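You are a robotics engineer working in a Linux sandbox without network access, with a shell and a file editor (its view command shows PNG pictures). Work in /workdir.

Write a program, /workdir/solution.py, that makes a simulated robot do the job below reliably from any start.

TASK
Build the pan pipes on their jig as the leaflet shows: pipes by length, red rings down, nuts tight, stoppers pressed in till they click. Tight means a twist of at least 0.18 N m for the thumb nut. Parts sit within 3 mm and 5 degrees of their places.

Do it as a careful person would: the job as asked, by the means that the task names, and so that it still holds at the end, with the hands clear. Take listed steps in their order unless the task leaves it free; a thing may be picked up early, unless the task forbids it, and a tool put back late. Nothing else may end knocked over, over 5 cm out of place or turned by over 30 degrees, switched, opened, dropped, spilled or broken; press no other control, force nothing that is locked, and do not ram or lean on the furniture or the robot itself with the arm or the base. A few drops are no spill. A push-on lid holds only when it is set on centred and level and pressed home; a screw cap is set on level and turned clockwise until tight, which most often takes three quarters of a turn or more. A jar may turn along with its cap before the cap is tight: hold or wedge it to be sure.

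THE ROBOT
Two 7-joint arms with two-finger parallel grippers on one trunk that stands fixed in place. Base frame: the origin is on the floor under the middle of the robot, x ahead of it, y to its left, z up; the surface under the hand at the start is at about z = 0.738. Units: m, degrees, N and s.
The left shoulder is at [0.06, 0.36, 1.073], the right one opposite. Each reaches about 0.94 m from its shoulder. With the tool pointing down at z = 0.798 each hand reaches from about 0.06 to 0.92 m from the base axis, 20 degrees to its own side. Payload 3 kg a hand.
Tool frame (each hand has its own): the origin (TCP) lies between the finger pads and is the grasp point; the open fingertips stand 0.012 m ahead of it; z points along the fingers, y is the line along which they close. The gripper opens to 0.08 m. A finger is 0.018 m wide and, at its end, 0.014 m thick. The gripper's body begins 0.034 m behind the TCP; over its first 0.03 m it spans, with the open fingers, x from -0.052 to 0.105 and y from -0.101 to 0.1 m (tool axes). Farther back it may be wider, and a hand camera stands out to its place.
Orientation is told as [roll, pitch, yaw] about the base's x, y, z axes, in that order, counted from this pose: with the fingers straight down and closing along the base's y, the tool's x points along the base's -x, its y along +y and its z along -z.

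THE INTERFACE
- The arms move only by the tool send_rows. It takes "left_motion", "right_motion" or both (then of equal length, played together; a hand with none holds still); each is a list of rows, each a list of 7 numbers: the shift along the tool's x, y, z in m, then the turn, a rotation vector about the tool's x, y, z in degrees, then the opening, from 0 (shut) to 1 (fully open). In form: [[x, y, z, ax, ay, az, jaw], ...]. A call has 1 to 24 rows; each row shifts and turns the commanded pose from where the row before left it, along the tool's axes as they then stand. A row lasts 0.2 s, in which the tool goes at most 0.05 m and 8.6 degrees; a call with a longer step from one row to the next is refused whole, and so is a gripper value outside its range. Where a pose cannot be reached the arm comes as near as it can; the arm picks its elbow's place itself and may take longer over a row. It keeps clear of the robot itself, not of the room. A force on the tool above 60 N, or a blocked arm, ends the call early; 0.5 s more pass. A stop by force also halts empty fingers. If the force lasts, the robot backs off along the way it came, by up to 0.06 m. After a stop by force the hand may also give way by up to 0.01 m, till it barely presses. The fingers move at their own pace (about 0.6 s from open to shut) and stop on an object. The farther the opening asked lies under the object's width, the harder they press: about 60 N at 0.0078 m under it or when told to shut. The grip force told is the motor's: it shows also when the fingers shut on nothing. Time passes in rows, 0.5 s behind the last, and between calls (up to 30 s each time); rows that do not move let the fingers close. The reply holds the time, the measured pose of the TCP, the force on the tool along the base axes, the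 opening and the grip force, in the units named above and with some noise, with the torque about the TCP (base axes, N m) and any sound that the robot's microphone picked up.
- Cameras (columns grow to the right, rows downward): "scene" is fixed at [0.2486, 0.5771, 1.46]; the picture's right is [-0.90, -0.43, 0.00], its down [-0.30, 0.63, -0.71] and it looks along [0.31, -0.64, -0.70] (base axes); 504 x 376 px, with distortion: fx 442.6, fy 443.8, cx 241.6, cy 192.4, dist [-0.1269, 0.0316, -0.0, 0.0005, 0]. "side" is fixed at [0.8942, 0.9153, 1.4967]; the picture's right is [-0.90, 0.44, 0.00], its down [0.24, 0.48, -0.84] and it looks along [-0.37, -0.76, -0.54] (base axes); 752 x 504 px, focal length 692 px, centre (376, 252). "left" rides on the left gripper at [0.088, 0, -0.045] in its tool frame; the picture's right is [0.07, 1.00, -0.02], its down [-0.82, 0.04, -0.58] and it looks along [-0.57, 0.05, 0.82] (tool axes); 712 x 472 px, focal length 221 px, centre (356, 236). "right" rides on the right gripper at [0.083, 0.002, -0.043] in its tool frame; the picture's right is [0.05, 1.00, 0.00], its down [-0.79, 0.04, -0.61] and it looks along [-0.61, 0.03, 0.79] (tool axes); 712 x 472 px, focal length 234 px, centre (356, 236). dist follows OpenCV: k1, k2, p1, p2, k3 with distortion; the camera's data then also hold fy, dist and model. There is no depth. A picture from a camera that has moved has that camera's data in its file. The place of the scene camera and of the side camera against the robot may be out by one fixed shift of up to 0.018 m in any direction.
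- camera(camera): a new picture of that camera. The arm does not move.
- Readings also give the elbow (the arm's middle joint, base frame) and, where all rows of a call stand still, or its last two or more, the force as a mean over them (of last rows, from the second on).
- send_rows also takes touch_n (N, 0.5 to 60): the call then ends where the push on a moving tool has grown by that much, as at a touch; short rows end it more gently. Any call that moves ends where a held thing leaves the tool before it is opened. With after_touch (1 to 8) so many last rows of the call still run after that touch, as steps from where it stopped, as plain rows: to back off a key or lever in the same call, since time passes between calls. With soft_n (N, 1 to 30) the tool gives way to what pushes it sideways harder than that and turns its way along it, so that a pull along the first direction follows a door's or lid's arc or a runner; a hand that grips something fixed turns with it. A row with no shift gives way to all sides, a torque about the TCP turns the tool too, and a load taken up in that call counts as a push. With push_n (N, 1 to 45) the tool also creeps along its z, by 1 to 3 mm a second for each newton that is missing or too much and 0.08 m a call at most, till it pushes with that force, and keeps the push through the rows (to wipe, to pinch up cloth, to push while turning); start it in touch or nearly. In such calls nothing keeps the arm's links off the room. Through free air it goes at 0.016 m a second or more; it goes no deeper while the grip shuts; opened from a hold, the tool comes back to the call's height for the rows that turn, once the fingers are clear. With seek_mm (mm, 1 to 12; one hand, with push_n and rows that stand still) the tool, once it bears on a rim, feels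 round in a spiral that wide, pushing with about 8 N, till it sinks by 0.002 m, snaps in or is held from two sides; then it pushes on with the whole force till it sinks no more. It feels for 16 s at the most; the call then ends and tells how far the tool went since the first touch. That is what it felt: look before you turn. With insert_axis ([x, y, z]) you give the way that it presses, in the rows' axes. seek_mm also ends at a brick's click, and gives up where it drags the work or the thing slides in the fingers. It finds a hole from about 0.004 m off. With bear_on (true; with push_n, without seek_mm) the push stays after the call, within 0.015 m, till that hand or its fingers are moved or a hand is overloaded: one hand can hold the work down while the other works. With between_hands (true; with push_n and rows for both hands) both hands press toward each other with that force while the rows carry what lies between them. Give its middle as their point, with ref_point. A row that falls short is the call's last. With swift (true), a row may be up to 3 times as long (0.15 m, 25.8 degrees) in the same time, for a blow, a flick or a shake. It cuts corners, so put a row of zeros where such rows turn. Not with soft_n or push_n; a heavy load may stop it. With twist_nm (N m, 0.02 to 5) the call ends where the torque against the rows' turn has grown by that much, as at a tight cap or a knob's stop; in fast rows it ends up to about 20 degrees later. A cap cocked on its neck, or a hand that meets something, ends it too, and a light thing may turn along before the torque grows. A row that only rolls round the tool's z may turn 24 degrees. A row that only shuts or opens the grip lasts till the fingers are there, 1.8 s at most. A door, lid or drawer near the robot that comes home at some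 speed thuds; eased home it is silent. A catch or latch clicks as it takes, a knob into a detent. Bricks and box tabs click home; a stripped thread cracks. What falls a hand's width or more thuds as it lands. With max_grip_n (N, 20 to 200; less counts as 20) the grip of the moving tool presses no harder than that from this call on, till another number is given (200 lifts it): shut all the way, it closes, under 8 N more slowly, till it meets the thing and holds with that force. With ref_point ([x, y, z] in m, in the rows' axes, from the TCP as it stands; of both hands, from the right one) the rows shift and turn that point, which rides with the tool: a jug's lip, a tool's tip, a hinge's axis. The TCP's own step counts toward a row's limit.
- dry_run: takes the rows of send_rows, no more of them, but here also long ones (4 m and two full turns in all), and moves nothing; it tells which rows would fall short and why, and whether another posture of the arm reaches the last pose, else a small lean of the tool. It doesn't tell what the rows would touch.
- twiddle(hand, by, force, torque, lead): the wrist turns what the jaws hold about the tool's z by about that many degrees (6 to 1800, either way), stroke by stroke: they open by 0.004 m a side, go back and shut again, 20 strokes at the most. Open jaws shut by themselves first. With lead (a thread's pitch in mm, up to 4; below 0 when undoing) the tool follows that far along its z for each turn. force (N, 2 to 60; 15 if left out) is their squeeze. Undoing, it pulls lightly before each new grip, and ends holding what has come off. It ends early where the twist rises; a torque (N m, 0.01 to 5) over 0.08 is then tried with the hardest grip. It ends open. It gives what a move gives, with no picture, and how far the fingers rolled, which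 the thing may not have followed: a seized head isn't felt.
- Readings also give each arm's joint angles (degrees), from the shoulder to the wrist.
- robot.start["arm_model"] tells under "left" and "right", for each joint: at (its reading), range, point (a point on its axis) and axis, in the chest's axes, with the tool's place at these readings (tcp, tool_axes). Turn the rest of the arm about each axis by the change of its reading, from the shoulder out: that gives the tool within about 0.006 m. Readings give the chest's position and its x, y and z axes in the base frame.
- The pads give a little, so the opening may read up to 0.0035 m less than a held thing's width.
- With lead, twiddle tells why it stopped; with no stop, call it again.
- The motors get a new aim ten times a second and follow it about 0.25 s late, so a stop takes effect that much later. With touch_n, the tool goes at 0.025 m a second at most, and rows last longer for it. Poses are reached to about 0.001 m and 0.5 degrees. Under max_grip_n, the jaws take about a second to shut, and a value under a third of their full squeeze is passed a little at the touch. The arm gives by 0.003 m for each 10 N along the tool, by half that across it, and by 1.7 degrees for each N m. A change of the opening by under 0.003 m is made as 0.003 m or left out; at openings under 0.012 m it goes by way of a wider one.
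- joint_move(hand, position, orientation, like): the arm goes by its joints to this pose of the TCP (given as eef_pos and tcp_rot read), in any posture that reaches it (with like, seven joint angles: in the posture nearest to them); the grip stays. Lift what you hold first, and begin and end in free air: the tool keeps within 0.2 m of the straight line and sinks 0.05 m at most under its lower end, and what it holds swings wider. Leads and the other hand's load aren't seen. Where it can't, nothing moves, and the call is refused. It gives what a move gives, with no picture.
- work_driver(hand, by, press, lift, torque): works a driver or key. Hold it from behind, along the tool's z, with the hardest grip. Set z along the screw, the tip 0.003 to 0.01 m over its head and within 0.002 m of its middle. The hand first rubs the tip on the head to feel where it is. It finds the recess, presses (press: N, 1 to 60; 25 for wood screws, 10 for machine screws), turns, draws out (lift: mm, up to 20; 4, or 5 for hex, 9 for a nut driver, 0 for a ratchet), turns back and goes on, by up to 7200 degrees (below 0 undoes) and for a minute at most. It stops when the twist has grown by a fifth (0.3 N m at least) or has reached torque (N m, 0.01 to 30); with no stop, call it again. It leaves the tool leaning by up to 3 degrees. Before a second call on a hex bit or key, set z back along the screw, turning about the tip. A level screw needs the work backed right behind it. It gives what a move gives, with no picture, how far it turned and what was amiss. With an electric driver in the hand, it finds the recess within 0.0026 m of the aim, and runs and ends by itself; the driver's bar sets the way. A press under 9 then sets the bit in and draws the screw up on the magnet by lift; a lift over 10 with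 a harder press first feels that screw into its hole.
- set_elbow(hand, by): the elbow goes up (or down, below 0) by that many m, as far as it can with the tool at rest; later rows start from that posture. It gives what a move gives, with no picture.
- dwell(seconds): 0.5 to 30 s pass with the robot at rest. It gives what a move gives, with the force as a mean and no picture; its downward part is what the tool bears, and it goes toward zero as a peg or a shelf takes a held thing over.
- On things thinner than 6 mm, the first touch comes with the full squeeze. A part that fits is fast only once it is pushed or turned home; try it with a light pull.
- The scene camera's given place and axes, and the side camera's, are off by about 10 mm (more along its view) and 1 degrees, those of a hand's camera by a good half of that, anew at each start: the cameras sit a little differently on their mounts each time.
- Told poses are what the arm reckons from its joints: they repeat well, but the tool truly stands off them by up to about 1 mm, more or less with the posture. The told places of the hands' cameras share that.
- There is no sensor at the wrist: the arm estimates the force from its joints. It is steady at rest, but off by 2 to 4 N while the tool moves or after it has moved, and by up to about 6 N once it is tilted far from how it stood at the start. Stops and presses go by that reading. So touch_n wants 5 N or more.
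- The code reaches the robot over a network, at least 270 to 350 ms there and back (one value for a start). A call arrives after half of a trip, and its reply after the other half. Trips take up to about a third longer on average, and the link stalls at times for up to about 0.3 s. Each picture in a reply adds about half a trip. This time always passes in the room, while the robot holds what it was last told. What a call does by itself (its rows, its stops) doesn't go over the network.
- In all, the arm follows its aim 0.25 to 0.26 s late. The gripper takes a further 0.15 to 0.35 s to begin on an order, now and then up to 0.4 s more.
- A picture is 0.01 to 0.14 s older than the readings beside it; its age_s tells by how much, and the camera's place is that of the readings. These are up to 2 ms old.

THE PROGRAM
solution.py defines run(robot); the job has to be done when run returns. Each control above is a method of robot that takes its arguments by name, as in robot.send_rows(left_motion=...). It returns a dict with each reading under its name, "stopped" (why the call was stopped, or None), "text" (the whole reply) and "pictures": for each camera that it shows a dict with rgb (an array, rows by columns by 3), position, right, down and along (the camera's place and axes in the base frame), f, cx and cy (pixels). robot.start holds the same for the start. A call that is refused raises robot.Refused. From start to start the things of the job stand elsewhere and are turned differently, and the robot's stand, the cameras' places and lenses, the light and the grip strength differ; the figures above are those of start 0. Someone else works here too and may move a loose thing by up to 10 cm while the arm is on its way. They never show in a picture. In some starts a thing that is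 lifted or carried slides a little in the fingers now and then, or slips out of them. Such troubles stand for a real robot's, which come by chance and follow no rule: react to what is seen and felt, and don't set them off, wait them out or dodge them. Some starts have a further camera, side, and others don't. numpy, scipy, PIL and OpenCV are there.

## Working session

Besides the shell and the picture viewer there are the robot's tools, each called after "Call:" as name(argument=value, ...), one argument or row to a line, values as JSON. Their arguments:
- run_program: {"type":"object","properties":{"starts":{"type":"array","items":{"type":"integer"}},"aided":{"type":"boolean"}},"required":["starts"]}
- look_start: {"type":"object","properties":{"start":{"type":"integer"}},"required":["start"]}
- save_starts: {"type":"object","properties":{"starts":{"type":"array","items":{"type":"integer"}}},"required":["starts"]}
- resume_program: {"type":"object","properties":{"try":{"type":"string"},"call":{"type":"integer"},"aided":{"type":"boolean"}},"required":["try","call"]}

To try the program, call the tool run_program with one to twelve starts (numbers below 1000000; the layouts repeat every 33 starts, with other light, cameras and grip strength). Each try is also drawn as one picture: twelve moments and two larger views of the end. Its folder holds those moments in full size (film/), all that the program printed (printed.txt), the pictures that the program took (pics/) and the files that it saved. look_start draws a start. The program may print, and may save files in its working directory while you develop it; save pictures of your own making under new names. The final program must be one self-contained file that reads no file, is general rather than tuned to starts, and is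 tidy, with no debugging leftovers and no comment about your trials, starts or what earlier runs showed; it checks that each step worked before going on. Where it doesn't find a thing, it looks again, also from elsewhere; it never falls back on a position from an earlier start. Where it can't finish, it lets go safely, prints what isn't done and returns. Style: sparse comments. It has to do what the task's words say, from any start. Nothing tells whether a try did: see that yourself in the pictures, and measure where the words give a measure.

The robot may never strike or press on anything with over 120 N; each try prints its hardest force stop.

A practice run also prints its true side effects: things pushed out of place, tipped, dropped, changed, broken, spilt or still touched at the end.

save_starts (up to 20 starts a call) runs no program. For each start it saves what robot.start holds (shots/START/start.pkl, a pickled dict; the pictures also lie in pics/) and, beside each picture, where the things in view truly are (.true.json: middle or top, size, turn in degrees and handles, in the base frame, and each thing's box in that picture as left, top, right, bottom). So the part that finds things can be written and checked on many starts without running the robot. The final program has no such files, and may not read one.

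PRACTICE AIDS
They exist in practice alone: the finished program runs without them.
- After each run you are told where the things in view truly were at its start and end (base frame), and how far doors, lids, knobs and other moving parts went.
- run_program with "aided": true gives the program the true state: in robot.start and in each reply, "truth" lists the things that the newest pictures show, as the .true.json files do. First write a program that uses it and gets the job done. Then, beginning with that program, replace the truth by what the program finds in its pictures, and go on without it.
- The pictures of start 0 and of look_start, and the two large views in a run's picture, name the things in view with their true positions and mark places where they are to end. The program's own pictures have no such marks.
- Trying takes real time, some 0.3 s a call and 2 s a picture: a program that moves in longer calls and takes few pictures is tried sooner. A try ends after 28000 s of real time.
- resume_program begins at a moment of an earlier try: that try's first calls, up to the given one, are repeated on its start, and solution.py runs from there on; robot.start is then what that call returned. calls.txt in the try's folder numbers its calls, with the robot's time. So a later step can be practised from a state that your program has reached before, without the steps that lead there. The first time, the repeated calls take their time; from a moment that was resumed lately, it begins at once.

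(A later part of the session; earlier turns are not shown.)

```bash
cd /workdir/src; cat f_job.py
```

```text
# x, z: the place on the jig; lead: how far above it the part meets the work; short: how far above it the part may stop.
Seat = namedtuple('Seat', 'name kind x z lead short')
BAND_SEATS = [Seat('post band', 'post band', 0, POCKET_FLOOR, POCKET_TOP - POCKET_FLOOR, 3.3),
              Seat('plain band', 'plain band', 0, BAND_TOP - BAND_THICK, POST_TOP - COLLAR_TOP, 3.3)]
NUT_SEATS = [Seat(name, 'nut', x, BAND_TOP, POCKET_FLOOR + POST_TOP - BAND_TOP, 8.5)
             for name, x in (('right nut', -POST_X), ('left nut', POST_X))]
PIPE_SEATS = [Seat(kind, kind, x, JIG_TOP, BAND_TOP - JIG_TOP, 9) for kind, x in zip(PIPES, HOLES_X)]
STOPPER_SEATS = [Seat(f'stopper of {kind}', 'stopper', x, JIG_TOP + PIPES[kind] - SHANK, SHANK, 7)
                 for kind, x in zip(PIPES, HOLES_X)]
TIGHT = .18
GRIP_FORCE = {'band': 50, 'nut': 28, 'pipe': 28, 'stopper': 38}
# Where a camera looks at first: x toward its own side, y, distance, yaw and pitch.
TOUR = ((20, 0, 260, 0, 30), (20, 0, 240, 0, -5), (20, 0, 240, 50, 5), (20, 0, 210, -50, 30), (0, 0, 220, -100, 0),
        (190, -110, 360, 0, 30), (310, -110, 360, 0, 30), (260, -20, 360, 0, 30))
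# Where a laden hand looks at the seat from: toward the seat, sideways and up.
LOOKOUTS = (0, 55, 60), (0, 50, 100), (0, 25, 70), (0, 55, 5), (0, 0, 35)
BAND_LOOKOUTS = (-70, 80, 10), (-20, 80, 10), (0, 0, 50)
# Where a part is tried in turn, along and across the camera's view, when it lands on the rim of its seat.
PECKS = (0, 0), (0, 0), (1, 0), (-1, 0), (0, .8), (0, -.8), (2, 0), (-2, 0), (3.2, 0), (-3.2, 0)


def eye_over(point, distance, yaw=0., pitch=30.):
    """The tool pose whose camera looks at the point."""
    return tool(point, yaw, pitch) @ pose(np.multiply([.59, 0, -.81], distance) - [85, 0, -44])


def clearance(thing):
    return 38 if thing.kind in PIPES else 26


def aligned(arm, goal, target):
    """The tool pose near the goal that puts the arm's load on the target."""
    turn = heading((inv(target) @ goal @ arm.grasp)[:3, 0])
    return target @ pose(yaw=round(turn / 180) * 180 if family(arm.load.kind) == 'band' else turn) @ inv(arm.grasp)


class Job:
    def __init__(self, robot):
        self.arms = [Arm(robot, side) for side in ('right', 'left')]
        self.bench = self.planner = self.origin = self.vanished = None
        self.parts = {}

    def find_rings(self, arm):
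        for spot in ((600, -120), (560, 60), (500, -260), (680, -200), (450, 0)):
            arm.move(arm.within_reach(tool([*spot, 1110], 0, 30)), rest=2)
            view = arm.look()
            for row in find_rows(*view.discs(pose([580, 0, 755]), (330, 480), (6.2, 0, -1), (12.5, 1, 1)), RINGS_X, 1):
                return Thing('rings', row @ pose(-10 * UP))
        raise Trouble('the work is nowhere to be seen')

    def tour(self, arm, rings):
        """Calibrates the arm's camera on the row of rings and returns the views that show its half of the mat."""
        views, sightings = [], []
        for x, y, distance, yaw, pitch in TOUR:
            goal = eye_over(rings.world([x * arm.sign, y, 0]), distance, yaw * arm.sign, pitch)
            high = rings.T[2, 3] + (190 if views and x < 100 else 280)
            arm.follow(through(arm.aim, *map(arm.within_reach, (at_level(arm.aim, high), at_level(goal, high), goal))), 80, 3)
            views.append(arm.look())
            if len(views) == 1:
                mat = rings.world(list(itertools.product(range(-200, 201, 10), range(-50, 51, 10), [0])))
                arm.camera.gain = 128 / np.median(sample(views[0].rgb, views[0].project(mat[views[0].shows(mat)])), 0)
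                fit([rings], views, (7, 7, 3, 0, 0, 1))
                centre_rings(rings, views)
            if sighting := sight_rings(views[-1], rings, 7):
                sightings.append(sighting)
                error = calibrate(sightings, rings)
        arm.move(shifted(parking(rings, arm), [100, -100 * arm.sign, 0]))
        arm.fold(parking(rings, arm))
        if len(sightings) < 5 or error > 1:
            arm.camera = Camera()
            raise Trouble(f'the {arm.side} camera could not be calibrated')
        return [views[0], views[3], *views[-3:]]

    def locate(self):
        for arm in self.arms:
            arm.move(at_level(arm.aim, 1110))
        self.arms[1].move(tool([420, 420, 1110]))
        rings = self.find_rings(self.arms[0])
        views = [view for arm in self.arms for view in self.tour(arm, rings)]
        centre_rings(rings, views)
        fit([rings], views, (1, 1, 1, 0, 0, .3, .5))
        self.bench = Bench(rings)
        self.planner = Planner(self.bench, self.arms)
        self.follow_work(views[:2])
        self.bench.search(views)
        self.vanished = rings.middle

    def park(self, arm):
        spot = parking(self.bench.rings, arm)
        if arm.height_over(spot) < -30:
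            arm.follow(self.planner.room(arm).way_to(shifted(spot, [135, -280 * arm.sign, 0]), arm.gap))
        if apart(spot, arm.aim, 8, 5):
            arm.fold(spot)

    def travel(self, arm, goal, opening=None, ignore=()):
        self.park(self.planner.partner(arm))
        if arm.twisted and not arm.load and norm((goal - arm.aim)[:2, 3]) > 30:
            self.park(arm)
        arm.follow(self.planner.room(arm, *ignore).way_to(goal, max(arm.gap, opening or 0)), opening, rest=2)

    def look_at(self, point, distance):
        goal = eye_over(point, distance)
        arm = min(self.arms, key=lambda arm: norm(arm.within_reach(goal) - goal) + norm(arm.aim - goal) / 5)
        self.travel(arm, arm.within_reach(goal), 80)
        return arm.look()

    def overviews(self, near):
        spots = [(x, -90, 0) for x in (-330, -210, -70, 70, 210, 330)] + [(x, 70, 0) for x in (-280, -100, 100, 280)]
        spots = self.bench.rings.world(spots) + self.planner.whim * self.planner.random.normal(size=3) * [2, 2, 0]
        for spot in sorted(spots, key=lambda spot: norm(spot - near)):
            with suppress(NoWay):
                yield self.look_at(spot, 350)

    def survey(self, near):
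        """Looks over the mat, beginning near that point, until nothing is missing."""
        views, source = [], self.overviews(near)
        while self.bench.missing and (view := next(source, None)):
            views.append(view)
            self.bench.search(views, hasty=True)
            if len(views) == 4:
                self.bench.search_fallen(views)
        self.bench.search_fallen(views)
        self.bench.search(views)

    def survey_anew(self):
        views = list(self.overviews(self.bench.rings.world([-400, 0, 0])))
        known, self.bench.loose = self.bench.loose, []
        self.bench.search(views)
        self.bench.search_fallen(views)
        for thing in known:
            self.bench.add(thing)

    def observe(self, arm):
        view = arm.look()
        for thing in self.bench.check(view):
            self.vanished = thing.middle
        if self.vanished is not None:
            self.bench.search([view], hasty=True)
        return view

    def follow_work(self, views):
        if not (self.bench.follow_work(views) or self.bench.find_work(views[0]) and self.bench.follow_work(views)):
            raise Trouble('the jig is not where it was')

    def follow_load(self, arm):
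        """Takes a view and measures in it how the load lies in the fingers: about as it was taken, or slid."""
        view, load, frame = arm.look(), arm.load, pose(arm.T[:3, 3], angles(arm.T)[0])
        if Trace([load], view, self.bench.things).share > .2:
            free = {'stopper': (0, 1, 1, 0, 0, 0), 'pipe': (0, 1, 1, 1, 1, 0)}.get(family(load.kind), 1)
            spreads = np.multiply([(.6, .4, .6, .3, 1, .3), (3, .4, 4, .3, 6, .3)], free)
            trials = [self.bench.make(load.kind, load.T) for _ in spreads]
            scores = [fit([trial], [view], spread, self.bench.things, frame, 3) for trial, spread in zip(trials, spreads)]
            if max(scores) < .7 * Bench.SURE[family(load.kind)]:
                raise Trouble(f'the {load.kind} is not held as planned')
            seen = trials[int(scores[1] > 1.1 * scores[0])]
            if load.kind not in PIPES or self.bench.follow_tip(seen, view, frame[:3, 3]):
                load.T, arm.grasp = seen.T, inv(arm.T) @ seen.T
        view.carried.append(self.bench.make(load.kind, load.T))
        return view

    def reach(self, move):
        """Brings the fingers to the thing, unless a closer look calls for a new plan."""
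        arm, thing, bench = move.arm, move.thing, self.bench
        planned, views = thing.T @ move.hold, []
        for lift, ignore in ((115, []), (clearance(thing), [thing])):
            self.travel(arm, lifted(thing.T @ move.hold, lift), move.opening, ignore)
            views.append(self.observe(arm))
            if self.vanished is not None or apart(planned, thing.T @ move.hold, 4, 12):
                return False
        fit([thing], views, np.maximum(doubt_of(thing, .7), (0, 0, .7, 0, 0, 0)), bench.things)
        arm.settle(lifted(thing.T @ move.hold, clearance(thing) - 4))
        if arm.descend(thing.T @ move.hold, 2 * (move.rest is not None and not stance(thing))) > 2.5:
            raise Trouble(f'the fingers were stopped on the way to the {thing.kind}')
        return True

    def take(self, move):
        arm, thing = move.arm, move.thing
        arm.jaws(0, 2, max_grip_n=GRIP_FORCE[family(thing.kind)])
        if abs(arm.gap - move.width + 1) > (3 if move.rest is None or thing.kind in PIPES else 9):
            arm.jaws(move.opening)
            raise Trouble(f'the grip missed the {thing.kind}')
        arm.load, arm.grasp = thing, pose((inv(arm.T) @ thing.T @ move.hold)[:3, 3] * [1, 0, 1]) @ inv(move.hold)
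        self.origin = thing.T
        self.bench.loose.remove(thing)
        self.bench.held.append(thing)
        arm.rise(clearance(thing))

    def shove(self, move):
        arm, start = move.arm, at_level(move.arm.aim, move.goal[2, 3])
        self.bench.loose.remove(move.thing)
        self.vanished = move.rest[:3, 3]
        arm.send([start] + between(start, move.goal, 5), touch_n=14)
        arm.move(shifted(arm.aim, 3 * unit((start - move.goal)[:3, 3]) + 3 * UP), 2)
        arm.rise(32)

    def let_go(self, arm, place, among):
        thing, arm.load = arm.load, None
        thing.T = place
        self.bench.held.remove(thing)
        among.append(thing)
        arm.jaws(arm.gap + 6.5, 1)
        arm.rise(32)

    def put_down(self, arm, goal, target, place):
        """Sets the load down in the target pose, from which it settles in the given place."""
        height = 14 if arm.load.radius < 30 else 32
        for _ in range(2 * int(arm.load.kind in PIPES and target[2, 2] > .9)):
            self.travel(arm, lifted(goal, height))
            self.follow_load(arm)
            goal = aligned(arm, goal, target)
        self.travel(arm, lifted(goal, height))
        if arm.descend(goal, 3) > height - 10:
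            raise Trouble(f'something is in the way under the {arm.load.kind}')
        self.let_go(arm, place, self.bench.loose)

    def host(self, seat):
        if seat.kind == 'stopper':
            return [self.parts[PIPE_SEATS[STOPPER_SEATS.index(seat)]]]
        return [self.parts[BAND_SEATS[0]]] if seat.kind == 'nut' else []

    def target(self, seat):
        jig = self.bench.jig
        at = jig.world([seat.x, 0, seat.z])
        for host in self.host(seat):
            at = host.world([seat.x, 0, seat.z - POCKET_FLOOR] if seat.kind == 'nut' else UP * (host.height - SHANK))
        return pose(at, heading(jig.T[:3, 0]))

    def lookout(self, arm, above):
        """A pose beside the given one from which the load does not hide its seat."""
        level, room, found = pose(yaw=angles(above)[0]), self.planner.room(arm), [(np.inf, above)]
        for rank, (back, side, lift) in enumerate(BAND_LOOKOUTS if family(arm.load.kind) == 'band' else LOOKOUTS):
            poses = np.array([shifted(above, apply(level, [back, side * sign, lift])) for sign in (1, -1)])
            if best := self.planner.choose(room, poses, arm.gap):
                found.append((best[0] + 6 * rank, best[1]))
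        return cheapest(found)[1]

    def sight(self, arm, goal, seat):
        """Measures the load and its seat from two places, and returns the tool pose that joins them."""
        views = []
        for first in (True, False):
            above = shifted(goal, UP * (seat.lead + 9))
            self.travel(arm, self.lookout(arm, above) if first else above, ignore=[] if first else self.host(seat))
            views.append(self.follow_load(arm))
            if seat.kind != 'stopper':
                self.follow_work(views)
            for host in [] if first else self.host(seat):
                self.bench.follow_top(host, seat.x * (seat.kind == 'nut'), views)
            goal = aligned(arm, goal, self.target(seat))
        return goal

    def insert(self, arm, goal, seat):
        """Lowers the load and tells whether it has gone into its seat; if not, it is lifted clear again."""
        arm.settle(shifted(goal, UP * (seat.lead + 4)))
        left = arm.descend(goal, 4)
        if seat.kind == 'stopper' and 4 < left < seat.lead:
            left = arm.descend(goal, 6, (14,))
        hole = pose(self.target(seat)[:3, 3] + UP * (seat.lead - BAND_THICK / 2), angles(goal)[0])
        for pitch, roll in (2.2, 0), (-4.4, 0), (2.2, 1.6), (0, -3.2):
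            if seat.kind in PIPES and seat.short <= left < seat.lead - 15:  # it stands on the lower band
                arm.rise(3.5)
                arm.move(hole @ pose(pitch=pitch, roll=roll) @ inv(hole) @ arm.aim, 2)
                left = arm.descend(goal, 4)
        if family(seat.kind) == 'band':
            if left > 2:
                arm.rub(3)
                arm.descend(goal, 4)
            self.follow_load(arm)
            left = max(arm.height_over(goal), arm.load.world([[POST_X, 0, 0], [-POST_X, 0, 0]])[:, 2].max()
                       - self.target(seat)[2, 3] - 1)
        if left >= seat.short:
            arm.rise(goal[2, 3] + seat.lead + 9 - arm.aim[2, 3])
        return left < seat.short

    def build_in(self, move, seat):
        arm, goal = move.arm, move.goal
        try:
            for x, y in PECKS:
                goal = self.sight(arm, goal, seat)
                if apart(goal, move.goal, np.inf, 25):
                    raise Trouble(f'the {seat.kind} has turned in the fingers')
                if self.insert(arm, shifted(goal, apply(pose(yaw=angles(goal)[0]), [x, y, 0])), seat):
                    break
            else:
                raise Trouble(f'the {seat.kind} does not go in')
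        except Slip:
            miss = (arm.load.T - self.target(seat))[:3, 3]
            if norm(miss[:2]) > 3:
                raise
            if miss[2] > 24:  # what has fallen into its seat is taken again and set in properly
                self.let_go(arm, self.target(seat), self.bench.loose)
                raise
        self.parts[seat] = move.thing
        self.let_go(arm, self.target(seat), self.bench.built)

    def confirm(self, seat, view):
        """A part that is not seen on its seat is looked for; if it turns up elsewhere, its step has failed."""
        bench, thing = self.bench, self.parts[seat]
        if not bench.is_seated(thing, view):
            bench.built.remove(self.parts.pop(seat))
            self.survey(thing.middle)
            if any(other.kind == thing.kind and norm(other.middle - thing.middle) > 8 for other in bench.loose):
                raise Trouble(f'the {seat.kind} did not stay in its place')
            bench.loose = [other for other in bench.loose if other.kind != thing.kind]
            bench.built.append(thing)
            self.parts[seat] = thing

    def give_up(self, seat):
        """The fingers have found the seat empty, so its part has to be looked for."""
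        self.vanished = self.parts[seat].middle
        self.bench.built.remove(self.parts.pop(seat))
        raise Trouble(f'the {seat.kind} did not stay in its place')

    def mount(self, seat):
        """Brings a part to the seat, if need be by way of a rest on the mat, and returns the arm that did it."""
        for _ in range(10):
            if self.vanished is not None or all(thing.kind != seat.kind for thing in self.bench.loose):
                self.survey(self.bench.rings.middle if self.vanished is None else self.vanished)
                self.vanished = None
            move = self.planner.plan(seat.kind, self.target(seat), *self.host(seat))
            if not move:
                raise Trouble(f'no {seat.kind} is within reach')
            if not self.reach(move):
                self.planner.whim += 1.5
            elif not move.opening:
                self.shove(move)
            else:
                self.take(move)
                if move.rest is None:
                    self.build_in(move, seat)
                    return move.arm
                self.put_down(move.arm, move.goal, move.goal @ inv(move.hold), move.rest)
        raise Trouble(f'the {seat.kind} could not be taken')

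    def tighten(self, seat):
        at = self.target(seat)[:3, 3] + 16.5 * UP
        arm, (yaw, stroke) = max(((arm, self.planner.sweep(arm, at)) for arm in self.arms),
                                 key=lambda pair: pair[1][1] - norm(pair[0].aim[:3, 3] - at) / 20)
        if stroke < 60:
            raise Trouble('there is no room to turn the nut')
        opening, torques = 24.6 * self.bench.scale + 7, [0, 0]
        self.travel(arm, tool(at + 35 * UP, yaw), opening)
        self.follow_work([arm.look()])
        at = self.target(seat)[:3, 3] + 16.5 * UP
        arm.settle(tool(at + 18 * UP, yaw))
        if arm.descend(tool(at, yaw)) > 3:
            raise Trouble('the fingers do not get round the nut')
        for turned in range(0, 4200, stroke):
            arm.move(tool(at, yaw), rest=0)
            arm.jaws(0, max_grip_n=GRIP_FORCE['nut'])
            if arm.gap < 12:
                self.give_up(seat)
            if abs(arm.gap - 23.5 * self.bench.scale) > 3:
                raise Trouble('the grip missed the nut')
            stopped = arm.roll(stroke, 23.5 if turned + stroke < 1500 else 12, twist_nm=.24)
            arm.jaws(opening)
            arm.roll(20 - (yaw - angles(arm.aim)[0] + 20) % 360, 23.5)
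            for _ in range(4 * stopped):  # the torque reading is only good at rest
                torques = sorted([*torques, arm.wrench(8)])
                if torques[-1] > 1.5 * TIGHT or torques[-3] > 1.15 * TIGHT:
                    return arm.rise(35)
        raise Trouble('the nut does not get tight')

    def press(self, seat):
        """Presses the stopper home with the shut fingertips, unless it has clicked already."""
        if any(arm.snapped for arm in self.arms):
            return
        poses = shifted(self.target(seat) @ ALL_ROUND @ DOWNWARD, UP * (STOPPER_HEIGHT * self.bench.scale + 12.3))
        best = cheapest((*choice, arm) for arm in self.arms
                        if (choice := self.planner.choose(self.planner.room(arm, self.parts[seat]), poses, 0, 100)))
        if not best:
            raise Trouble('the stopper is out of reach')
        _, home, arm = best
        self.travel(arm, shifted(home, 16 * UP), 0)
        arm.settle(shifted(home, 12 * UP))
        arm.descend(home, 2)
        left = arm.push(home[2, 3] - 6) - home[2, 3]
        if left < -6:
            self.give_up(seat)
        if left > 3 and not arm.snapped:
            raise Trouble('the stopper does not go home')

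    def fit_part(self, seat):
        if seat not in self.parts:
            for arm in self.arms:
                arm.snapped = False
            arm = self.mount(seat)
            if not self.host(seat):
                self.confirm(seat, arm.look())
        if seat.kind == 'nut':
            self.tighten(seat)
        if seat.kind == 'stopper':
            self.press(seat)

    def recover(self):
        """Brings both hands clear and empty; what one still holds goes back where it came from."""
        for arm in self.arms:
            load, arm.load = arm.load, None
            arm.send([], rest=4)
            arm.aim = arm.T
            if load and arm.gap < 5:
                self.bench.held.remove(load)
                self.vanished = load.middle
            else:
                arm.load = load
            if not arm.load and arm.opening < 2 < arm.gap:
                arm.jaws(arm.gap + 7)
            if arm.aim[2, 3] < 1060:
                arm.rise(60 if arm.load else 30)
            if arm.load:
                self.put_down(arm, self.origin @ inv(arm.grasp), self.origin, self.origin)
        if self.planner:
            self.withdraw()

    def release(self):
        """Sets what a hand still holds down right under it."""
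        for arm in self.arms:
            if arm.load:
                arm.descend(at_level(arm.aim, self.bench.mat))
                self.let_go(arm, arm.load.T, self.bench.loose)

    def withdraw(self):
        for arm in sorted(self.arms, key=lambda arm: arm.aim[2, 3]):
            self.park(arm)

    def steps(self):
        yield 'find the work', self.locate
        for seat in BAND_SEATS + NUT_SEATS + PIPE_SEATS + STOPPER_SEATS:
            yield f'fit the {seat.name}', partial(self.fit_part, seat)
        yield 'bring the hands clear', self.withdraw

    def attempt(self, name, step, errors):
        """Tries the step until it works; slips come by chance, but other failures call for other choices and a new look."""
        failures, last = 0, None
        for _ in range(14):
            try:
                if self.planner:
                    self.planner.whim = 3. * failures
                if last:
                    self.recover()
                if self.planner and failures in (2, 5) and not isinstance(last, Slip):
                    self.survey_anew()
                step()
                return True
            except errors as error:
                print(f'{name}: {error}')
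                failures, last = failures + (not isinstance(error, Slip)), error
                if failures == 8:
                    break
        return False


def run(robot):
    job, errors = Job(robot), (Trouble, robot.Refused)
    steps = list(job.steps())
    while steps and job.attempt(*steps[0], errors):
        steps.pop(0)
    if steps:
        for step in (job.recover, job.release, job.withdraw) if job.planner else ():
            with suppress(*errors):
                step()
        print('Not done:', '; '.join(name for name, _ in steps[:-1] or steps))
    else:
        print('The pan pipes are built.')
```

```bash
cd /workdir; cat src/z_debug.py; cat dev/build.py; ls; ls runs* | tail -30; cat dev/dr dev/sm dev/lg
```

```text
import pickle as _pk, time as _tm, base64 as _b64, traceback as _tb
np.set_printoptions(precision=2, suppress=True, linewidth=200)
cv2.setNumThreads(1)
_D = dict(n=0, calls=0, job=None, t=0, t0=_tm.time(), truth={})
def _log(*a): print('%6.1f #%d' % (_D['t'], _D['calls']), *a, file=open('log.txt', 'a'))
def _p(T): return '[%.1f %.1f %.1f | %.1f %.1f %.1f]' % (*T[:3, 3], *angles(T))
def _d(a, b): s = inv(a) @ b; return np.r_[s[:3, 3], Rotation.from_matrix(s[:3, :3]).as_rotvec(degrees=True)]
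def _state(j):
    b = j.bench
    if not b: return None
    return dict(rings=(b.rings.T, b.scale), built=[(t.kind, t.T) for t in b.built], loose=[(t.kind, t.T) for t in b.loose],
                held=[(t.kind, t.T) for t in b.held], cams={a.side: (a.camera.mount, a.camera.gain) for a in j.arms},
                parts={s.name: b.built.index(t) for s, t in j.parts.items() if t in b.built})
_DRY = 0
def _drop(r, name, k):
    arm = _D.get('carry')
    if not (_DROP and arm and arm.load and name == 'send_rows' and list(k) == [arm.side + '_motion']): return None
    rng = _D.setdefault('rng', np.random.default_rng([_DROP['seed'], int(abs(arm.load.T[0, 3]) * 10)]))
    if _D['drops'] >= np.ceil(_DROP[family(arm.load.kind)]): return None
    rows = k[arm.side + '_motion']
    for i, row in enumerate(rows[:21]):
        if rng.random() < norm(row[:3]) * 2 * _DROP[family(arm.load.kind)] ** .5:
            tail = (rows[i:i + 2] + [[0] * 7] * 2)[:3]
            r.send_rows(**{arm.side + '_motion': rows[:i] + [x[:6] + [(arm.gap + 9) / 80] for x in tail]})
            R = r.send_rows(**{arm.side + '_motion': [[0] * 7] * 3}); _D['calls'] += 1
            if R[arm.side + '_finger_gap'] < .005:
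                R['stopped'] = 'harness: the held thing left the tool'; _D['drops'] += 1; _D['fails'] = 0
                _log('  DROP', arm.load.kind, _D['job'].bench.rings.local(np.array(R[arm.side + '_eef_pos']) * 1000).round().tolist())
            else: R['stopped'] = 'harness: caught again'
            return R
class _Robot:
    def __init__(s, r): s.r, s.start, s.Refused = r, r.start, r.Refused
    def __getattr__(s, name):
        def call(**k):
            R = _drop(s.r, name, k) or getattr(s.r, name)(**k); _D['calls'] += 1; _D['t'] = R.get('time', _D['t'])
            if name == 'dry_run':
                _D['calls'] -= _DRY
                if 'short' in R['text']: _log('  DRY', R['text'][:170].replace('\n', ' '))
            elif name == 'camera':
                _D['pic'] = R['pictures'][k['camera']]; _D['tr'] = R.get('truth')
            else:
                h = 'left' if 'left_motion' in k or k.get('hand') == 'left' else 'right'; rows = k.get(h + '_motion', [])
                _log('   .', h[0], len(rows), {a: b for a, b in k.items() if 'motion' not in a} or '', np.array(R[h + '_eef_pos']) * 1000, R[h + '_tcp_rot'][::-1],
                     'F', R[h + '_ft_force'], 'Tz', R[h + '_ft_torque'][2], 'gap %.1f' % (R[h + '_finger_gap'] * 1000), R[h + '_grasp_force'],
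                     (R['stopped'] or '')[11:75], R.get('heard') or '', [l[:260] for l in R['text'].split('\n') if 'short' in l or 'reach' in l] or '')
            return R
        return call
def _wrap(cls, name, before=None, after=None):
    f = getattr(cls, name)
    def g(s, *a, **k):
        m = before(s, *a, **k) if before else None
        r = f(s, *a, **k)
        if after: after(s, m, r, *a, **k)
        return r
    setattr(cls, name, g)
def _look(arm, m, v):
    P = dict(_D['pic']); P['rgb'] = cv2.imencode('.png', v.rgb)[1]
    _pk.dump(dict(pic=P, side=arm.side, T=arm.T, gap=arm.gap, state=_state(_D['job']), truth=_D['tr'], call=_D['calls']), open('v%03d.pkl' % _D['n'], 'wb'))
    v.n = _D['n']; _log('  look v%03d' % _D['n'], arm.side, _tb.extract_stack()[-3].name); _D['n'] += 1
_wrap(Arm, 'look', None, _look)
def _true(t):
    L = _D.get('tr') or []; L = L['things'] if isinstance(L, dict) else L
    e = sorted((t.middle - np.array(x['centre']) * 1000 for x in L if 'centre' in x), key=norm)
    return 'err %s' % e[0] if e and norm(e[0]) < 12 else ''
_wrap(Planner, 'plan', lambda s, *a: _tm.time(), lambda s, t, m, *a: _log(' PLAN %.0fs' % (_tm.time() - t), m and (m.arm.side, m.thing.kind, stance(m.thing), 'cost %.0f' % m.cost, 'at', s.bench.rings.local(m.thing.middle).round().tolist(), _p(m.thing.T @ m.hold), 'open %.1f' % m.opening, 'build' if m.rest is None else 'rest' if m.opening else 'drag', _p(m.goal))))
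_wrap(Job, 'follow_load', lambda s, arm: arm.grasp, lambda s, g, r, arm: _log('  load moved', _d(inv(arm.grasp), inv(g)), 'tip', (arm.grasp - g)[:3, 3], 'score', np.array(_D['fits'][-2:]), _true(arm.load)))
_wrap(Bench, 'follow_work', lambda s, v: s.jig.T, lambda s, T, r, v: _log('  work moved', r, _d(T, s.jig.T), '%.2f' % _D['fits'][-1], _true(s.built[:3][-1])))
_wrap(Bench, 'follow_top', lambda s, p, x, v: p.T, lambda s, T, r, p, x, v: _log('  top moved', _d(T, p.T)[:3], '%.2f' % _D['fits'][-1]))
_wrap(Bench, 'check', None, lambda s, m, r, v: r and _log('  GONE', [(t.kind, s.rings.local(t.middle).round().tolist()) for t in r]))
_wrap(Bench, 'search', lambda s, *a, **k: list(s.loose), lambda s, m, r, *a, **k: _log('  search', [(t.kind, stance(t), s.rings.local(t.middle).round().tolist()) for t in s.loose if t not in m], 'missing', s.missing))
_wrap(Bench, 'add', lambda s, t: t in s.loose, lambda s, m, r, t: not m and t in s.loose and _D['calls'] > 50 and all(o.kind != t.kind or norm(o.middle - t.middle) > 6 for o in _D.get('old', [])) and _log('  FOUND', t.kind, s.rings.local(t.middle).round().astype(int).tolist(), 'yaw %.0f tilt %.0f' % (heading((inv(s.rings.T) @ t.T)[:3, 0 if 'band' in t.kind else 2]), np.degrees(np.arccos(t.T[2, 2] * .99999)))))
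_wrap(Bench, 'is_seated', None, lambda s, m, r, t, v: _log('  seated' if r else '  NOT SEATED', t.kind, '%.2f' % _D['fits'][-1], _true(t)))
_wrap(Arm, 'descend', None, lambda s, m, r, g, *a: _log('  descend left %.1f' % r, 'off', (s.T - g)[:2, 3]))
_wrap(Job, 'reach', lambda s, mv: mv.thing.T, lambda s, T, r, mv: _log('  reached', r, _d(T, mv.thing.T)))
_wrap(Job, 'take', None, lambda s, T, r, mv: _log('  picked', 'gap %.1f of %.1f' % (mv.arm.gap, mv.width)))
_wrap(Job, 'insert', None, lambda s, m, r, arm, g, seat: _log('  inserted', r, _d(aligned(arm, arm.T, s.target(seat)) @ arm.grasp, arm.load.T)))
_wrap(Arm, 'follow', None, lambda s, m, r, P, *a, **k: apart(P[-1], s.T, 3, 2) and _log('  MISSED', _p(P[-1]), _p(s.T), s.read('joint angles'), s.reply['text'][-300:].replace('\n', ' ')))
_wrap(Job, 'tour', None, lambda s, m, r, arm, rings: _log('  CAMERA', _d(np.eye(4), arm.camera.mount), 'rings', rings.T[:3, 3], '%.2f' % heading(rings.T[:3, 0]), '%.4f' % rings.scale))
_wrap(Job, 'survey_anew', lambda s: _D.update(old=list(s.bench.loose)), lambda s, m, r: _D.update(old=[]))
_wrap(Arm, 'rub', None, lambda s, m, r, *a: _log('  rub'))
_wrap(Arm, 'push', None, lambda s, m, r, fl: _log('  pushed %.1f' % (r - fl - 6), s.snapped))
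def _swing(arm):
    _, w, _ = arm.posture(arm.T); ax = unit(w[0] - arm.shoulder); e = arm.read('elbow') * 1000 - arm.shoulder
    return heading([e @ unit(UP - ax * ax[2]), e @ unit(np.cross(UP, ax))])
_wrap(Job, 'travel', None, lambda s, m, r, arm, *a, **k: abs(_swing(arm)) > 25 and _log('  SWING %.0f' % _swing(arm), arm.read('joint angles').round()))
_wrap(Arm, 'fold', lambda s, g: s.read('joint angles').round(), lambda s, m, r, g: _log('  fold', m, s.read('joint angles').round()))
_wrap(Arm, 'wrench', None, lambda s, m, r, a: _log('  wrench %.2f' % r))
_fit = fit
def fit(*a, **k):
    r = _fit(*a, **k); _D['fits'] = _D.get('fits', [])[-3:] + [r]; return r
_cal = calibrate
def calibrate(*a):
    r = _cal(*a); _log('  rms %.2f' % r, len(a[0])); return r
class _Quit(BaseException): pass
_attempt = Job.attempt
def _att(s, name, step, errors):
    _log('STEP', name, 'real %.0fs' % (_tm.time() - _D['t0']))
    _pk.dump((name, _state(s)), open('s%04d.pkl' % _D['calls'], 'wb'))
    def g():
        try: return step()
        except Exception as e:
            _log('TROUBLE', repr(e), '' if isinstance(e, Trouble) else _tb.format_exc()); _D['bad'] = _D.get('bad', 0) + 1
            if _D['bad'] > _MAXBAD or not isinstance(e, errors): raise _Quit from None
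            _D['fails'] += 1 + 2 * ('within reach' in str(e))
            if _DROP and _D['fails'] > 3: raise _Skip from None
            raise
    _D['drops'] = _D['fails'] = 0
    if name.startswith('fit the stopper') and all(x.name != name[-6:] for x in s.parts): return True
    try: return _attempt(s, name, g, errors)
    except _Skip:
        _log('SKIP', name, s.bench.missing)
        if 'band' in name: raise _Quit from None
        s.recover(); s.bench.held += [s.bench.make(k, np.eye(4)) for k in s.bench.missing]
        return True
class _Skip(BaseException): pass
_bi = Job.build_in
def _bi2(s, move, seat):
    _D['carry'] = move.arm
    try: return _bi(s, move, seat)
    finally: _D['carry'] = None
Job.build_in = _bi2
Job.attempt = _att
_steps = Job.steps
def _st(s):
    _D['job'] = s; L = list(_steps(s))
    if _RESUME:
        _D['calls'], (name, S) = _pk.loads(_b64.b64decode(_RESUME))
        b = s.bench = Bench(Thing('rings', *S['rings'])); s.planner = Planner(b, s.arms)
        b.built, b.loose = ([b.make(*x) for x in S[k]] for k in ('built', 'loose')); b.jig = b.built[0]
        for a in s.arms: a.camera.mount, a.camera.gain = S['cams'][a.side]
        seats = {x.name: x for x in BAND_SEATS + NUT_SEATS + PIPE_SEATS + STOPPER_SEATS}
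        s.parts = {seats[k]: b.built[i] for k, i in S['parts'].items()}
        L = L[[n for n, _ in L].index(name):]
    L = [x for x in L if not any(w in x[0] for w in _OMIT)]
    return L[:[n for n, _ in L].index(_STOP)] + L[-1:] if _STOP else L
Job.steps = _st
_run = run
def run(robot):
    try: _run(_Robot(robot))
    except _Quit: print('QUIT')
    _log('END real %.0fs' % (_tm.time() - _D['t0']))
# usage: build.py [final] [resume=TRY:CALL] [stop="step name"] [bad=N] [drop=band,nut,pipe,stopper,seed]
import sys,glob,pickle,base64
o=dict(a.split('=',1) if '=' in a else (a,1) for a in sys.argv[1:])
src='\n\n'.join(open(f).read() for f in sorted(glob.glob('/workdir/src/[a-y]_*.py')))
if 'final' not in o:
    r=''
    if 'resume' in o:
        t,c,*v=o['resume'].split(':')  # TRY:CALL[:VIEW:step name]
        S=(v[1],pickle.load(open(f'/workdir/runs/{t}/v{int(v[0]):03d}.pkl','rb'))['state']) if v else pickle.load(open(f'/workdir/runs/{t}/s{int(c):04d}.pkl','rb'))
        r=base64.b64encode(pickle.dumps((int(c),S))).decode()
    d=dict(zip(('band','nut','pipe','stopper','seed'),eval(o['drop']))) if 'drop' in o else None
    src+=f"\n\n_DROP={d!r}\n_OMIT={o['omit'].split(',') if 'omit' in o else []!r}\n_RESUME={r!r}\n_STOP={o.get('stop')!r}\n_MAXBAD={int(o.get('bad',25))}\n"+open('/workdir/src/z_debug.py').read()
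if 'exp' in o: src+=open(o['exp']).read()
compile(src,'s','exec'); open('/workdir/solution.py','w').write(src); print(len(src.splitlines()),'lines')
dev
pics
runs
shots
solution.py
src
start0
018_start5
019_start11
019_start13
019_start15
019_start4
019_start6
019_start7
019_start8
019_start9
020_start16
020_start18
020_start19
020_start5
021_start11
022_start3
022_start8
023_start1
023_start10
023_start14
023_start17
023_start18
023_start2
024_start0
024_start13
024_start15
024_start16
024_start18
024_start3
024_start5
024_start9
#!/usr/bin/env python3
# dr RUN... : one line per drop (only the troubled ones unless -a)
import sys,re,glob,collections
C=collections.Counter()
for run in sorted(r for a in sys.argv[1:] if a!='-a' for r in glob.glob('/workdir/runs/'+a)):
  out=[];cur=None
  for l in open(run+'/log.txt'):
    w=l.split()
    if len(w)<3 or not w[1].startswith('#'): continue
    k=w[2]
    if k=='STEP': cur=None; step=' '.join(w[5:-2]).replace('stopper of pipe','stop'); drop=''
    elif k=='DROP': drop=re.sub(r'\.0| ','',l[l.index('['):].strip())
    elif k=='TROUBLE' and 'Slip' in l: cur=[f"{w[1]} {step} {drop or 'REAL'}:"]; out.append(cur); drop=''
    elif k in('TROUBLE','SKIP'):
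        if cur is None: cur=[f"{w[1]} {step}:"]; out.append(cur)
        cur.append('!'+l[l.index('(')+2:].strip().replace('the ','')[:34] if k=='TROUBLE' else '!SKIP')
    elif cur is None: continue
    elif k=='look' and w[-1]=='look_at':
        if cur[-1][0]=='v': cur[-1]+='*'
        else: cur.append(w[3])
    elif k=='FOUND' and sum('@' in c for c in cur)<4: cur.append(w[3][:3]+'@'+re.sub(r' ','',l[l.index('['):].strip()).replace('yaw','y').replace('tilt','t'))
    elif k=='PLAN':
        m=re.search(r"\('(\w)\w+', '([\w ]+)', (-?\d), 'cost (\d+)'.*'(build|rest|drag)'",l); cur.append((f"c{m[4]}"+('' if m[5]=='build' else m[5][0]+':'+m[2][:3])) if m else 'None')
    elif k=='GONE': cur.append('GONE')
    elif k=='NOT': cur.append('UNSEATED')
  print('==',run[14:],l.strip()[:60])
  for c in out:
    s=' '.join(c); bad='!' in s; C[c[0].split()[2 if 'nut' in c[0] else 1][:4],'SKIP' if 'SKIP' in s else 'ok']+=1
    if bad or '-a' in sys.argv: print(s[:260]+(' ..SKIP' if 'SKIP' in s[255:] else ''))
print(sorted(C.items()))
#!/usr/bin/env python3
# sm RUN [fromcall] : one line per step
import sys,re
a=int(sys.argv[2]) if len(sys.argv)>2 else 0
cur=None;out=[]
for l in open(f'/workdir/runs/{sys.argv[1]}/log.txt'):
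    w=l.split()
    if len(w)<3 or not w[1].startswith('#') or int(w[1][1:])<a: continue
    k=w[2]
    if k=='STEP': out.append(f"{w[1]} {float(w[0]):.0f}s "+' '.join(w[3:-2]).replace('the ','').replace('stopper of pipe','stop')+':')
    elif not out: continue
    elif k=='PLAN':
        m=re.search(r"\('(\w)\w+', '([\w ]+)', (-?\d), 'cost (\d+)'.*'(build|rest)'",l); out[-1]+=f" [{m[1]}{m[3]} c{m[4]}"+('' if m[5]=='build' else ' rest '+m[2])+']' if m else ' [None]'
    elif k=='descend' and abs(float(w[4]))>1.5: out[-1]+=' d'+w[4]
    elif k=='TROUBLE': out[-1]+=' !'+l[l.index('(')+1:].strip()[:60]
    elif k in('GONE','MISSED'): out[-1]+=' '+k
    elif k=='NOT': out[-1]+=' UNSEATED'+re.search(r' (0\.\d\d)',l)[1]
    elif k=='seated': out[-1]+=' ok'+re.search(r' 0(\.\d\d)',l)[1]
    elif k in('picked','inserted') and w[3]=='False': out[-1]+=' no'+k[0]
    elif k=='work' and w[4]=='False': out[-1]+=' NOWORK'
    elif k=='look' and w[-1]=='look_at': out[-1]+='*'
    elif k=='.':
        for s in('snap','thud','crack','out of reach'):
            if s in l: out[-1]+=' <'+s+'>'
    elif k=='DRY': out[-1]+=' dry'
    elif k=='fold' and abs(float(re.findall(r'-?\d+\.',l[l.index('['):])[2]))>45: out[-1]+=' F'
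    elif k=='rub': out[-1]+=' rub'
    elif k=='pushed': out[-1]+=' p'+w[3]+w[4][0]
    elif k=='SWING' and 'sw' not in out[-1][-7:]: out[-1]+=' sw'+w[3]
    elif k=='wrench': out[-1]+=' w'+w[3].replace('0.','.')
    elif k=='END': out.append(l.strip())
print('\n'.join(o[:330] for o in out))
#!/bin/bash
# lg RUN FROMCALL TOCALL [all]
awk -v a=$2 -v b=$3 -v all=$4 '{n=substr($2,2)+0; if(n>=a&&n<=b&&(all!=""||$3!=".")) print}' /workdir/runs/$1/log.txt | tr -s ' ' | cut -c1-${W:-210}
```

```bash
cd /workdir/dev; cat t43.py; ./dr '024_*' | cut -c1-220 | head -70
```

```text
# dry play of the recovery after a recorded survey: RUN:survey:kind
from t41 import *
import t8, t41
t41.VERB=0
def play(b,kind,seat,ign=()):
    A=[Arm(t8.R,'right'),Arm(t8.R,'left')]; P=Planner(b,A)
    for a in A: a.aim=parking(b.rings,a)
    for n in range(6):
        t0=time.time(); m=P.plan(kind,seat,*ign)
        if not m: print('  NONE %.0fs'%(time.time()-t0)); return
        loc=lambda T:(b.rings.local(T[:3,3]).round().tolist(),angles(T).round().tolist())
        print('  %.0fs'%(time.time()-t0),m.arm.side,m.thing.kind,'c%.0f'%m.cost,loc(m.thing.T@m.hold),'w%.0f'%m.width,'->',loc(m.goal),'build' if m.rest is None else '')
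        if m.rest is None: return
        m.thing.T=m.rest
SEATS={s.kind:s for s in BAND_SEATS+NUT_SEATS+PIPE_SEATS}
if __name__=='__main__':
  for a in sys.argv[1:]:
    run,k,kind=a.split(':'); f=f'/tmp/b_{run}_{k}.pkl'; G=surveys(run)[int(k)]; b=lv(run,G[0])[1]
    if not os.path.exists(f):
        V=[lv(run,n)[0] for n in G]; b.search_fallen(V[:4]); print(" after 4:",b.missing); b.search_fallen(V); b.search(V); pickle.dump([(t.kind,t.T) for t in b.loose],open(f,'wb'))
    b.loose=[b.make(*x) for x in pickle.load(open(f,'rb'))]; s=SEATS[kind]; print(a)
    play(b,kind,pose(b.jig.world([s.x,0,s.z]),heading(b.jig.T[:3,0])))
== 024_start0 467.1 #194 END real 594s
#56 post band [87,13,73]: v019*** pos@[109,6,16]y-3t86 c20r:pos c15r:pos GONE sto@[61,48,8]y34t93 sto@[202,97,8]y-123t93 c25r:sto !right arm fell short') c27r:sto !left arm fell short') v030********* pos@[166,87,25]y0t62
== 024_start13 664.4 #337 END real 832s
#100 plain band [-75,-17,117]: v030 pla@[-75,-22,13]y-7t2 c20 GONE sto@[-149,-52,8]y10t93 c20 c38r:pla c22 !fingers were stopped on way to pla c25
#192 right nut [-120,-105,167]: v048** nut@[-106,-109,83]y0t0 None !no nut is within reach') !SKIP
#225 left nut: !fingers were stopped on way to nut c14
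== 024_start15 1171.8 #635 END real 1554s
== 024_start16 175.2 #69 END real 240s
#60 post band [-39,-57,69]: v020 pos@[-40,-40,27]y0t0 None !no post band is within reach') !SKIP
== 024_start18 816.5 #419 END real 1102s
== 024_start3 209.9 #78 END real 293s
#56 post band [175,58,68]: v019*** pos@[165,47,31]y1t21 c69r:sto None !no post band is within reach') !SKIP
== 024_start5 296.2 #140 END real 366s
#90 plain band [-1,-102,120]: c5 GONE pla@[-7,-30,5]y1t0 sto@[28,67,8]y-83t93 v027********* sto@[105,18,8]y81t93 None !no plain band is within reach') !SKIP
== 024_start9 1408.4 #565 END real 1560s
#218 post band REAL: v041 pla@[-164,74,12]y0t0 c10r:pla c8r:pla c8r:pla c8r:pla c8r:pla c8r:pla c8r:pla c8r:pla c8r:pla c8r:pla !post band could not be taken') c12r:pla c11r:pla c11r:pla c12r:pla c10r:pla c10r:pla c12r:p
[(('nut', 'SKIP'), 1), (('nut', 'ok'), 2), (('nut:', 'ok'), 1), (('plai', 'SKIP'), 1), (('plai', 'ok'), 2), (('post', 'SKIP'), 4), (('post', 'ok'), 1)]
```

```bash
cd /workdir/dev; ./dr '01[89]_*' -a | cut -c1-200; ./dr '02[0-2]_*' -a | cut -c1-200; cat t45.py; cat t44.py
```

```text
== 018_start0 1823.7 #895 END real 2051s
#678 stop 5: !fingers were stopped on way to sto c23r:sto c16
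== 018_start10 2109.8 #1080 END real 2423s
#305 left nut: !grip missed nut') c14 GONE c11
== 018_start17 1990.3 #1015 END real 2286s
== 018_start2 1634.4 #865 END real 1944s
== 018_start3 1913.4 #982 END real 2277s
#227 left nut: !nut slipped out of fingers') v036 c11
== 018_start5 1699.2 #852 END real 2337s
#104 right nut: !fingers were stopped on way to nut c11 !fingers were stopped on way to nut c16 !fingers were stopped on way to nut c19 !left arm fell short') c14 !fingers were stopped on way to nut c
#683 pipe 3: !pipe 3 does not go in') c17
#832 pipe 8: !no pipe 8 is within reach') None !no pipe 8 is within reach') None !no pipe 8 is within reach') None !no pipe 8 is within reach') None !no pipe 8 is within reach') None !no pipe 8 is wit
== 019_start11 1294.2 #631 END real 1391s
#527 pipe 8: !pipe 8 slipped out of fingers') v076* None !no pipe 8 is within reach') v078********* None !no pipe 8 is within reach') None !no pipe 8 is within reach') None !no pipe 8 is within reach'
== 019_start13 1672.9 #887 END real 1915s
== 019_start15 2464.3 #1270 END real 2795s
== 019_start4 1871.1 #963 END real 2057s
#715 stop 4: !stopper slipped out of fingers') v102 c14
== 019_start6 1322.5 #657 END real 1335s
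#55 post band: !post band slipped out of fingers') v019 c16
#417 pipe 4: !pipe 4 slipped out of fingers') v063* c16
#520 pipe 6: !pipe 6 slipped out of fingers') v082********* None !no pipe 6 is within reach') v092********* None !no pipe 6 is within reach') None !no pipe 6 is within reach') None !no pipe 6 is withi
== 019_start7 982.7 #474 END real 788s
#58 post band: !post band slipped out of fingers') v020********* None !no post band is within reach') v030******************* None !no post band is within reach') v050********* None !no post band is w
== 019_start8 1713.1 #886 END real 1942s
== 019_start9 2082.9 #1003 END real 2240s
#793 stop 6: !fingers were stopped on way to sto c23r:sto !stopper slipped out of fingers') v117********* c24r:sto c24
[(('nut:', 'ok'), 3), (('pipe', 'ok'), 5), (('post', 'ok'), 2), (('stop', 'ok'), 3)]
== 020_start16 401.0 #178 END real 424s
#56 post band [145,67,68]: v019 pos@[152,68,34]y-0t0 pos@[152,68,34]y-0t0 c10
#83 post band [-55,-40,71]: v023********* pip@[-232,-90,40]y0t0 pip@[-300,-83,81]y0t0 pip@[-319,-130,67]y0t0 pip@[238,-55,51]y0t0 c22r:pos !grip missed post band') c21r:pos !grip missed post band') c2
== 020_start18 580.2 #244 END real 638s
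#59 post band [32,-67,69]: v020********* pos@[69,1,15]y3t109 c15r:pos GONE sto@[96,-12,8]y23t93 sto@[96,-12,8]y23t93 c13r:pos !something is in way under post ban v033********* pip@[325,-114,101]y0t0 c
== 020_start19 3371.5 #1600 END real 3450s
#56 post band [48,27,73]: v019 pos@[52,37,35]y2t3 pos@[52,37,35]y2t3 c25
#79 post band [84,32,69]: v022********* pip@[240,-94,81]y0t0 pip@[-254,-140,45]y0t0 pip@[-333,-64,101]y0t0 pip@[-254,-75,67]y0t0 c32r:pos c16
#182 plain band [-143,82,118]: v042 pla@[-144,80,12]y-1t0 pla@[-144,80,12]y-1t0 c11
#205 plain band [-144,80,118]: v045********* pip@[-333,-64,101]y0t0 pip@[-254,-140,45]y0t0 pip@[241,-94,81]y0t0 pip@[-254,-75,67]y0t0 c17
#261 plain band [-153,62,120]: v057 pla@[-135,67,12]y-0t0 pla@[-135,67,12]y-0t0 c15
#308 right nut [-218,-16,192]: v066 nut@[-218,-18,6]y0t0 nut@[-218,-18,6]y0t0 c15
#418 left nut REAL: v074 nut@[203,-6,6]y0t0 nut@[203,-6,6]y0t0 c13
#573 pipe 1 [-273,-62,354]: v082* pip@[-280,-63,101]y0t0 pip@[-280,-63,101]y0t0 c5
#620 pipe 2 [322,-50,257]: v091* pip@[322,-50,90]y0t0 pip@[322,-50,90]y0t0 c18
#702 pipe 4 [13,-78,276]: v106********* pip@[7,-58,56]y-100t41 pip@[7,-58,56]y-100t41 None !no pipe 4 is within reach') !SKIP
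#766 pipe 5 [-28,-67,371]: v118* pip@[-25,-70,81]y0t0 pip@[-25,-70,81]y0t0 c14
#813 pipe 6 [167,-156,233]: v127********* pip@[164,-155,49]y180t1 c13
#930 pipe 8 [-294,-147,168]: v149*** pip@[-295,-147,38]y-129t3 c15
#986 stop 1 [-24,1,109]: v160 sto@[-24,1,11]y0t0 sto@[-24,1,11]y0t0 c12
#1073 stop 3 [-153,-16,275]: v171 sto@[-112,-43,8]y-89t93 sto@[-112,-43,8]y-89t93 c11r:sto c14
#1164 stop 5 [-225,34,149]: v183 sto@[-223,37,8]y-105t93 sto@[-223,37,8]y-105t93 c14
#1220 stop 6 REAL: v190** sto@[-223,35,11]y-81t180 sto@[-223,35,11]y-81t180 c21r:sto c22 c21
#1272 stop 6 [-168,45,208]: v198********* sto@[47,-13,8]y-160t93 sto@[151,-38,8]y-81t93 sto@[-169,44,8]y0t93 sto@[-169,44,8]y0t93 c24
#1357 stop 7: !fingers were stopped on way to sto c32r:sto !fingers were stopped on way to sto v216********* sto@[47,-13,8]y-160t93 sto@[151,-38,8]y-81t93 sto@[151,-38,8]y-81t93 sto@[47,-13,8]y-160t93
#1502 stop 8 [-89,-69,190]: v237 sto@[-83,-74,32]y-81t180 sto@[-83,-74,32]y-81t180 c66r:sto !grip missed stopper') v240********* sto@[49,-14,8]y-113t93 sto@[-83,-74,32]y0t0 c80r:sto !grip missed stopp
== 020_start5 245.1 #119 END real 339s
#56 post band [169,75,69]: v019 pos@[167,75,34]y-0t0 pos@[167,75,34]y-0t0 c14
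#80 post band [135,44,70]: v022********* pip@[326,-112,90]y0t0 pip@[323,-48,40]y0t0 pip@[270,-76,61]y0t0 pip@[-328,-54,51]y0t0 None !no post band is within reach') !SKIP
== 021_start11 1072.8 #556 END real 757s
== 022_start3 434.6 #195 END real 408s
== 022_start8 475.2 #205 END real 455s
[(('nut', 'ok'), 2), (('pipe', 'SKIP'), 1), (('pipe', 'ok'), 5), (('plai', 'ok'), 3), (('post', 'SKIP'), 3), (('post', 'ok'), 4), (('stop', 'SKIP'), 1), (('stop', 'ok'), 6)]
# last picture before a call: RUN:call ...
from lib import *
ims=[]
for a in sys.argv[2:]:
    run,c,*o=a.split(':'); n=None; L=[]
    for l in open(f'/workdir/runs/{run}/log.txt'):
        m=re.search(r'#(\d+)\s+look v(\d+)',l)
        if m and int(m[1])<=int(c): L.append(int(m[2]))
    n=L[-1-int(o[0]) if o else -1]; v,b=lv(run,n); im=full(v,b.loose,b.things)[20:452,106:606]
    ims.append(cv2.resize(im,None,fx=.8,fy=.8,interpolation=cv2.INTER_AREA)); print(a,n,b.rings.local(v.tool[:3,3]).round(),angles(v.tool).round(), 'mat %.1f'%b.mat)
montage(ims,int(sys.argv[1]),'m.png')
from t43 import *
for run,k,kind in (('023_start18',3,'pipe 5'),):
  b=lv(run,surveys(run)[k][0])[1]; b.loose=[b.make(*x) for x in pickle.load(open(f'/tmp/b_{run}_{k}.pkl','rb'))]
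  t=[x for x in b.loose if x.kind==kind][0]
  print(t.middle,b.rings.local(t.world([[0,0,0],[0,0,t.height]])).round(), [(x.kind,b.rings.local(x.middle).round().tolist()) for x in b.loose if x.radius>30])
  A=[Arm(t8.R,'right'),Arm(t8.R,'left')]; P=Planner(b,A)
  for a in A:
      a.aim=parking(b.rings,a)
      room=P.room(a,t)
      for s in styles(t.kind,t.scale,0):
        p=cheapest(P.picks(room,t,ALL_ROUND@s.hold,s.width))
        if p: print(a.side,s.hold[:3,3],p[0],angles(p[1]))
  print(len(P.rests(t,True)),len(P.rests(t,False)))
  for a in A:
      room=P.room(a,t)
      for s in styles(t.kind,t.scale,0):
        T=t.T@ALL_ROUND@s.hold; T=T[T[:,2,2].argmin()]; sl=a.posture(T)[0][0]; g=next(room.gaps([T],21,room.points))
        if sl>-12 and g>-5: print(a.side,b.rings.local(T[:3,3]).round(),angles(T).round(),'slack %.0f gap %.1f'%(sl,g), hand_thing(T,21).extents(np.eye(4))[0][:,2].min()-b.ground(T[:3,3]))
```

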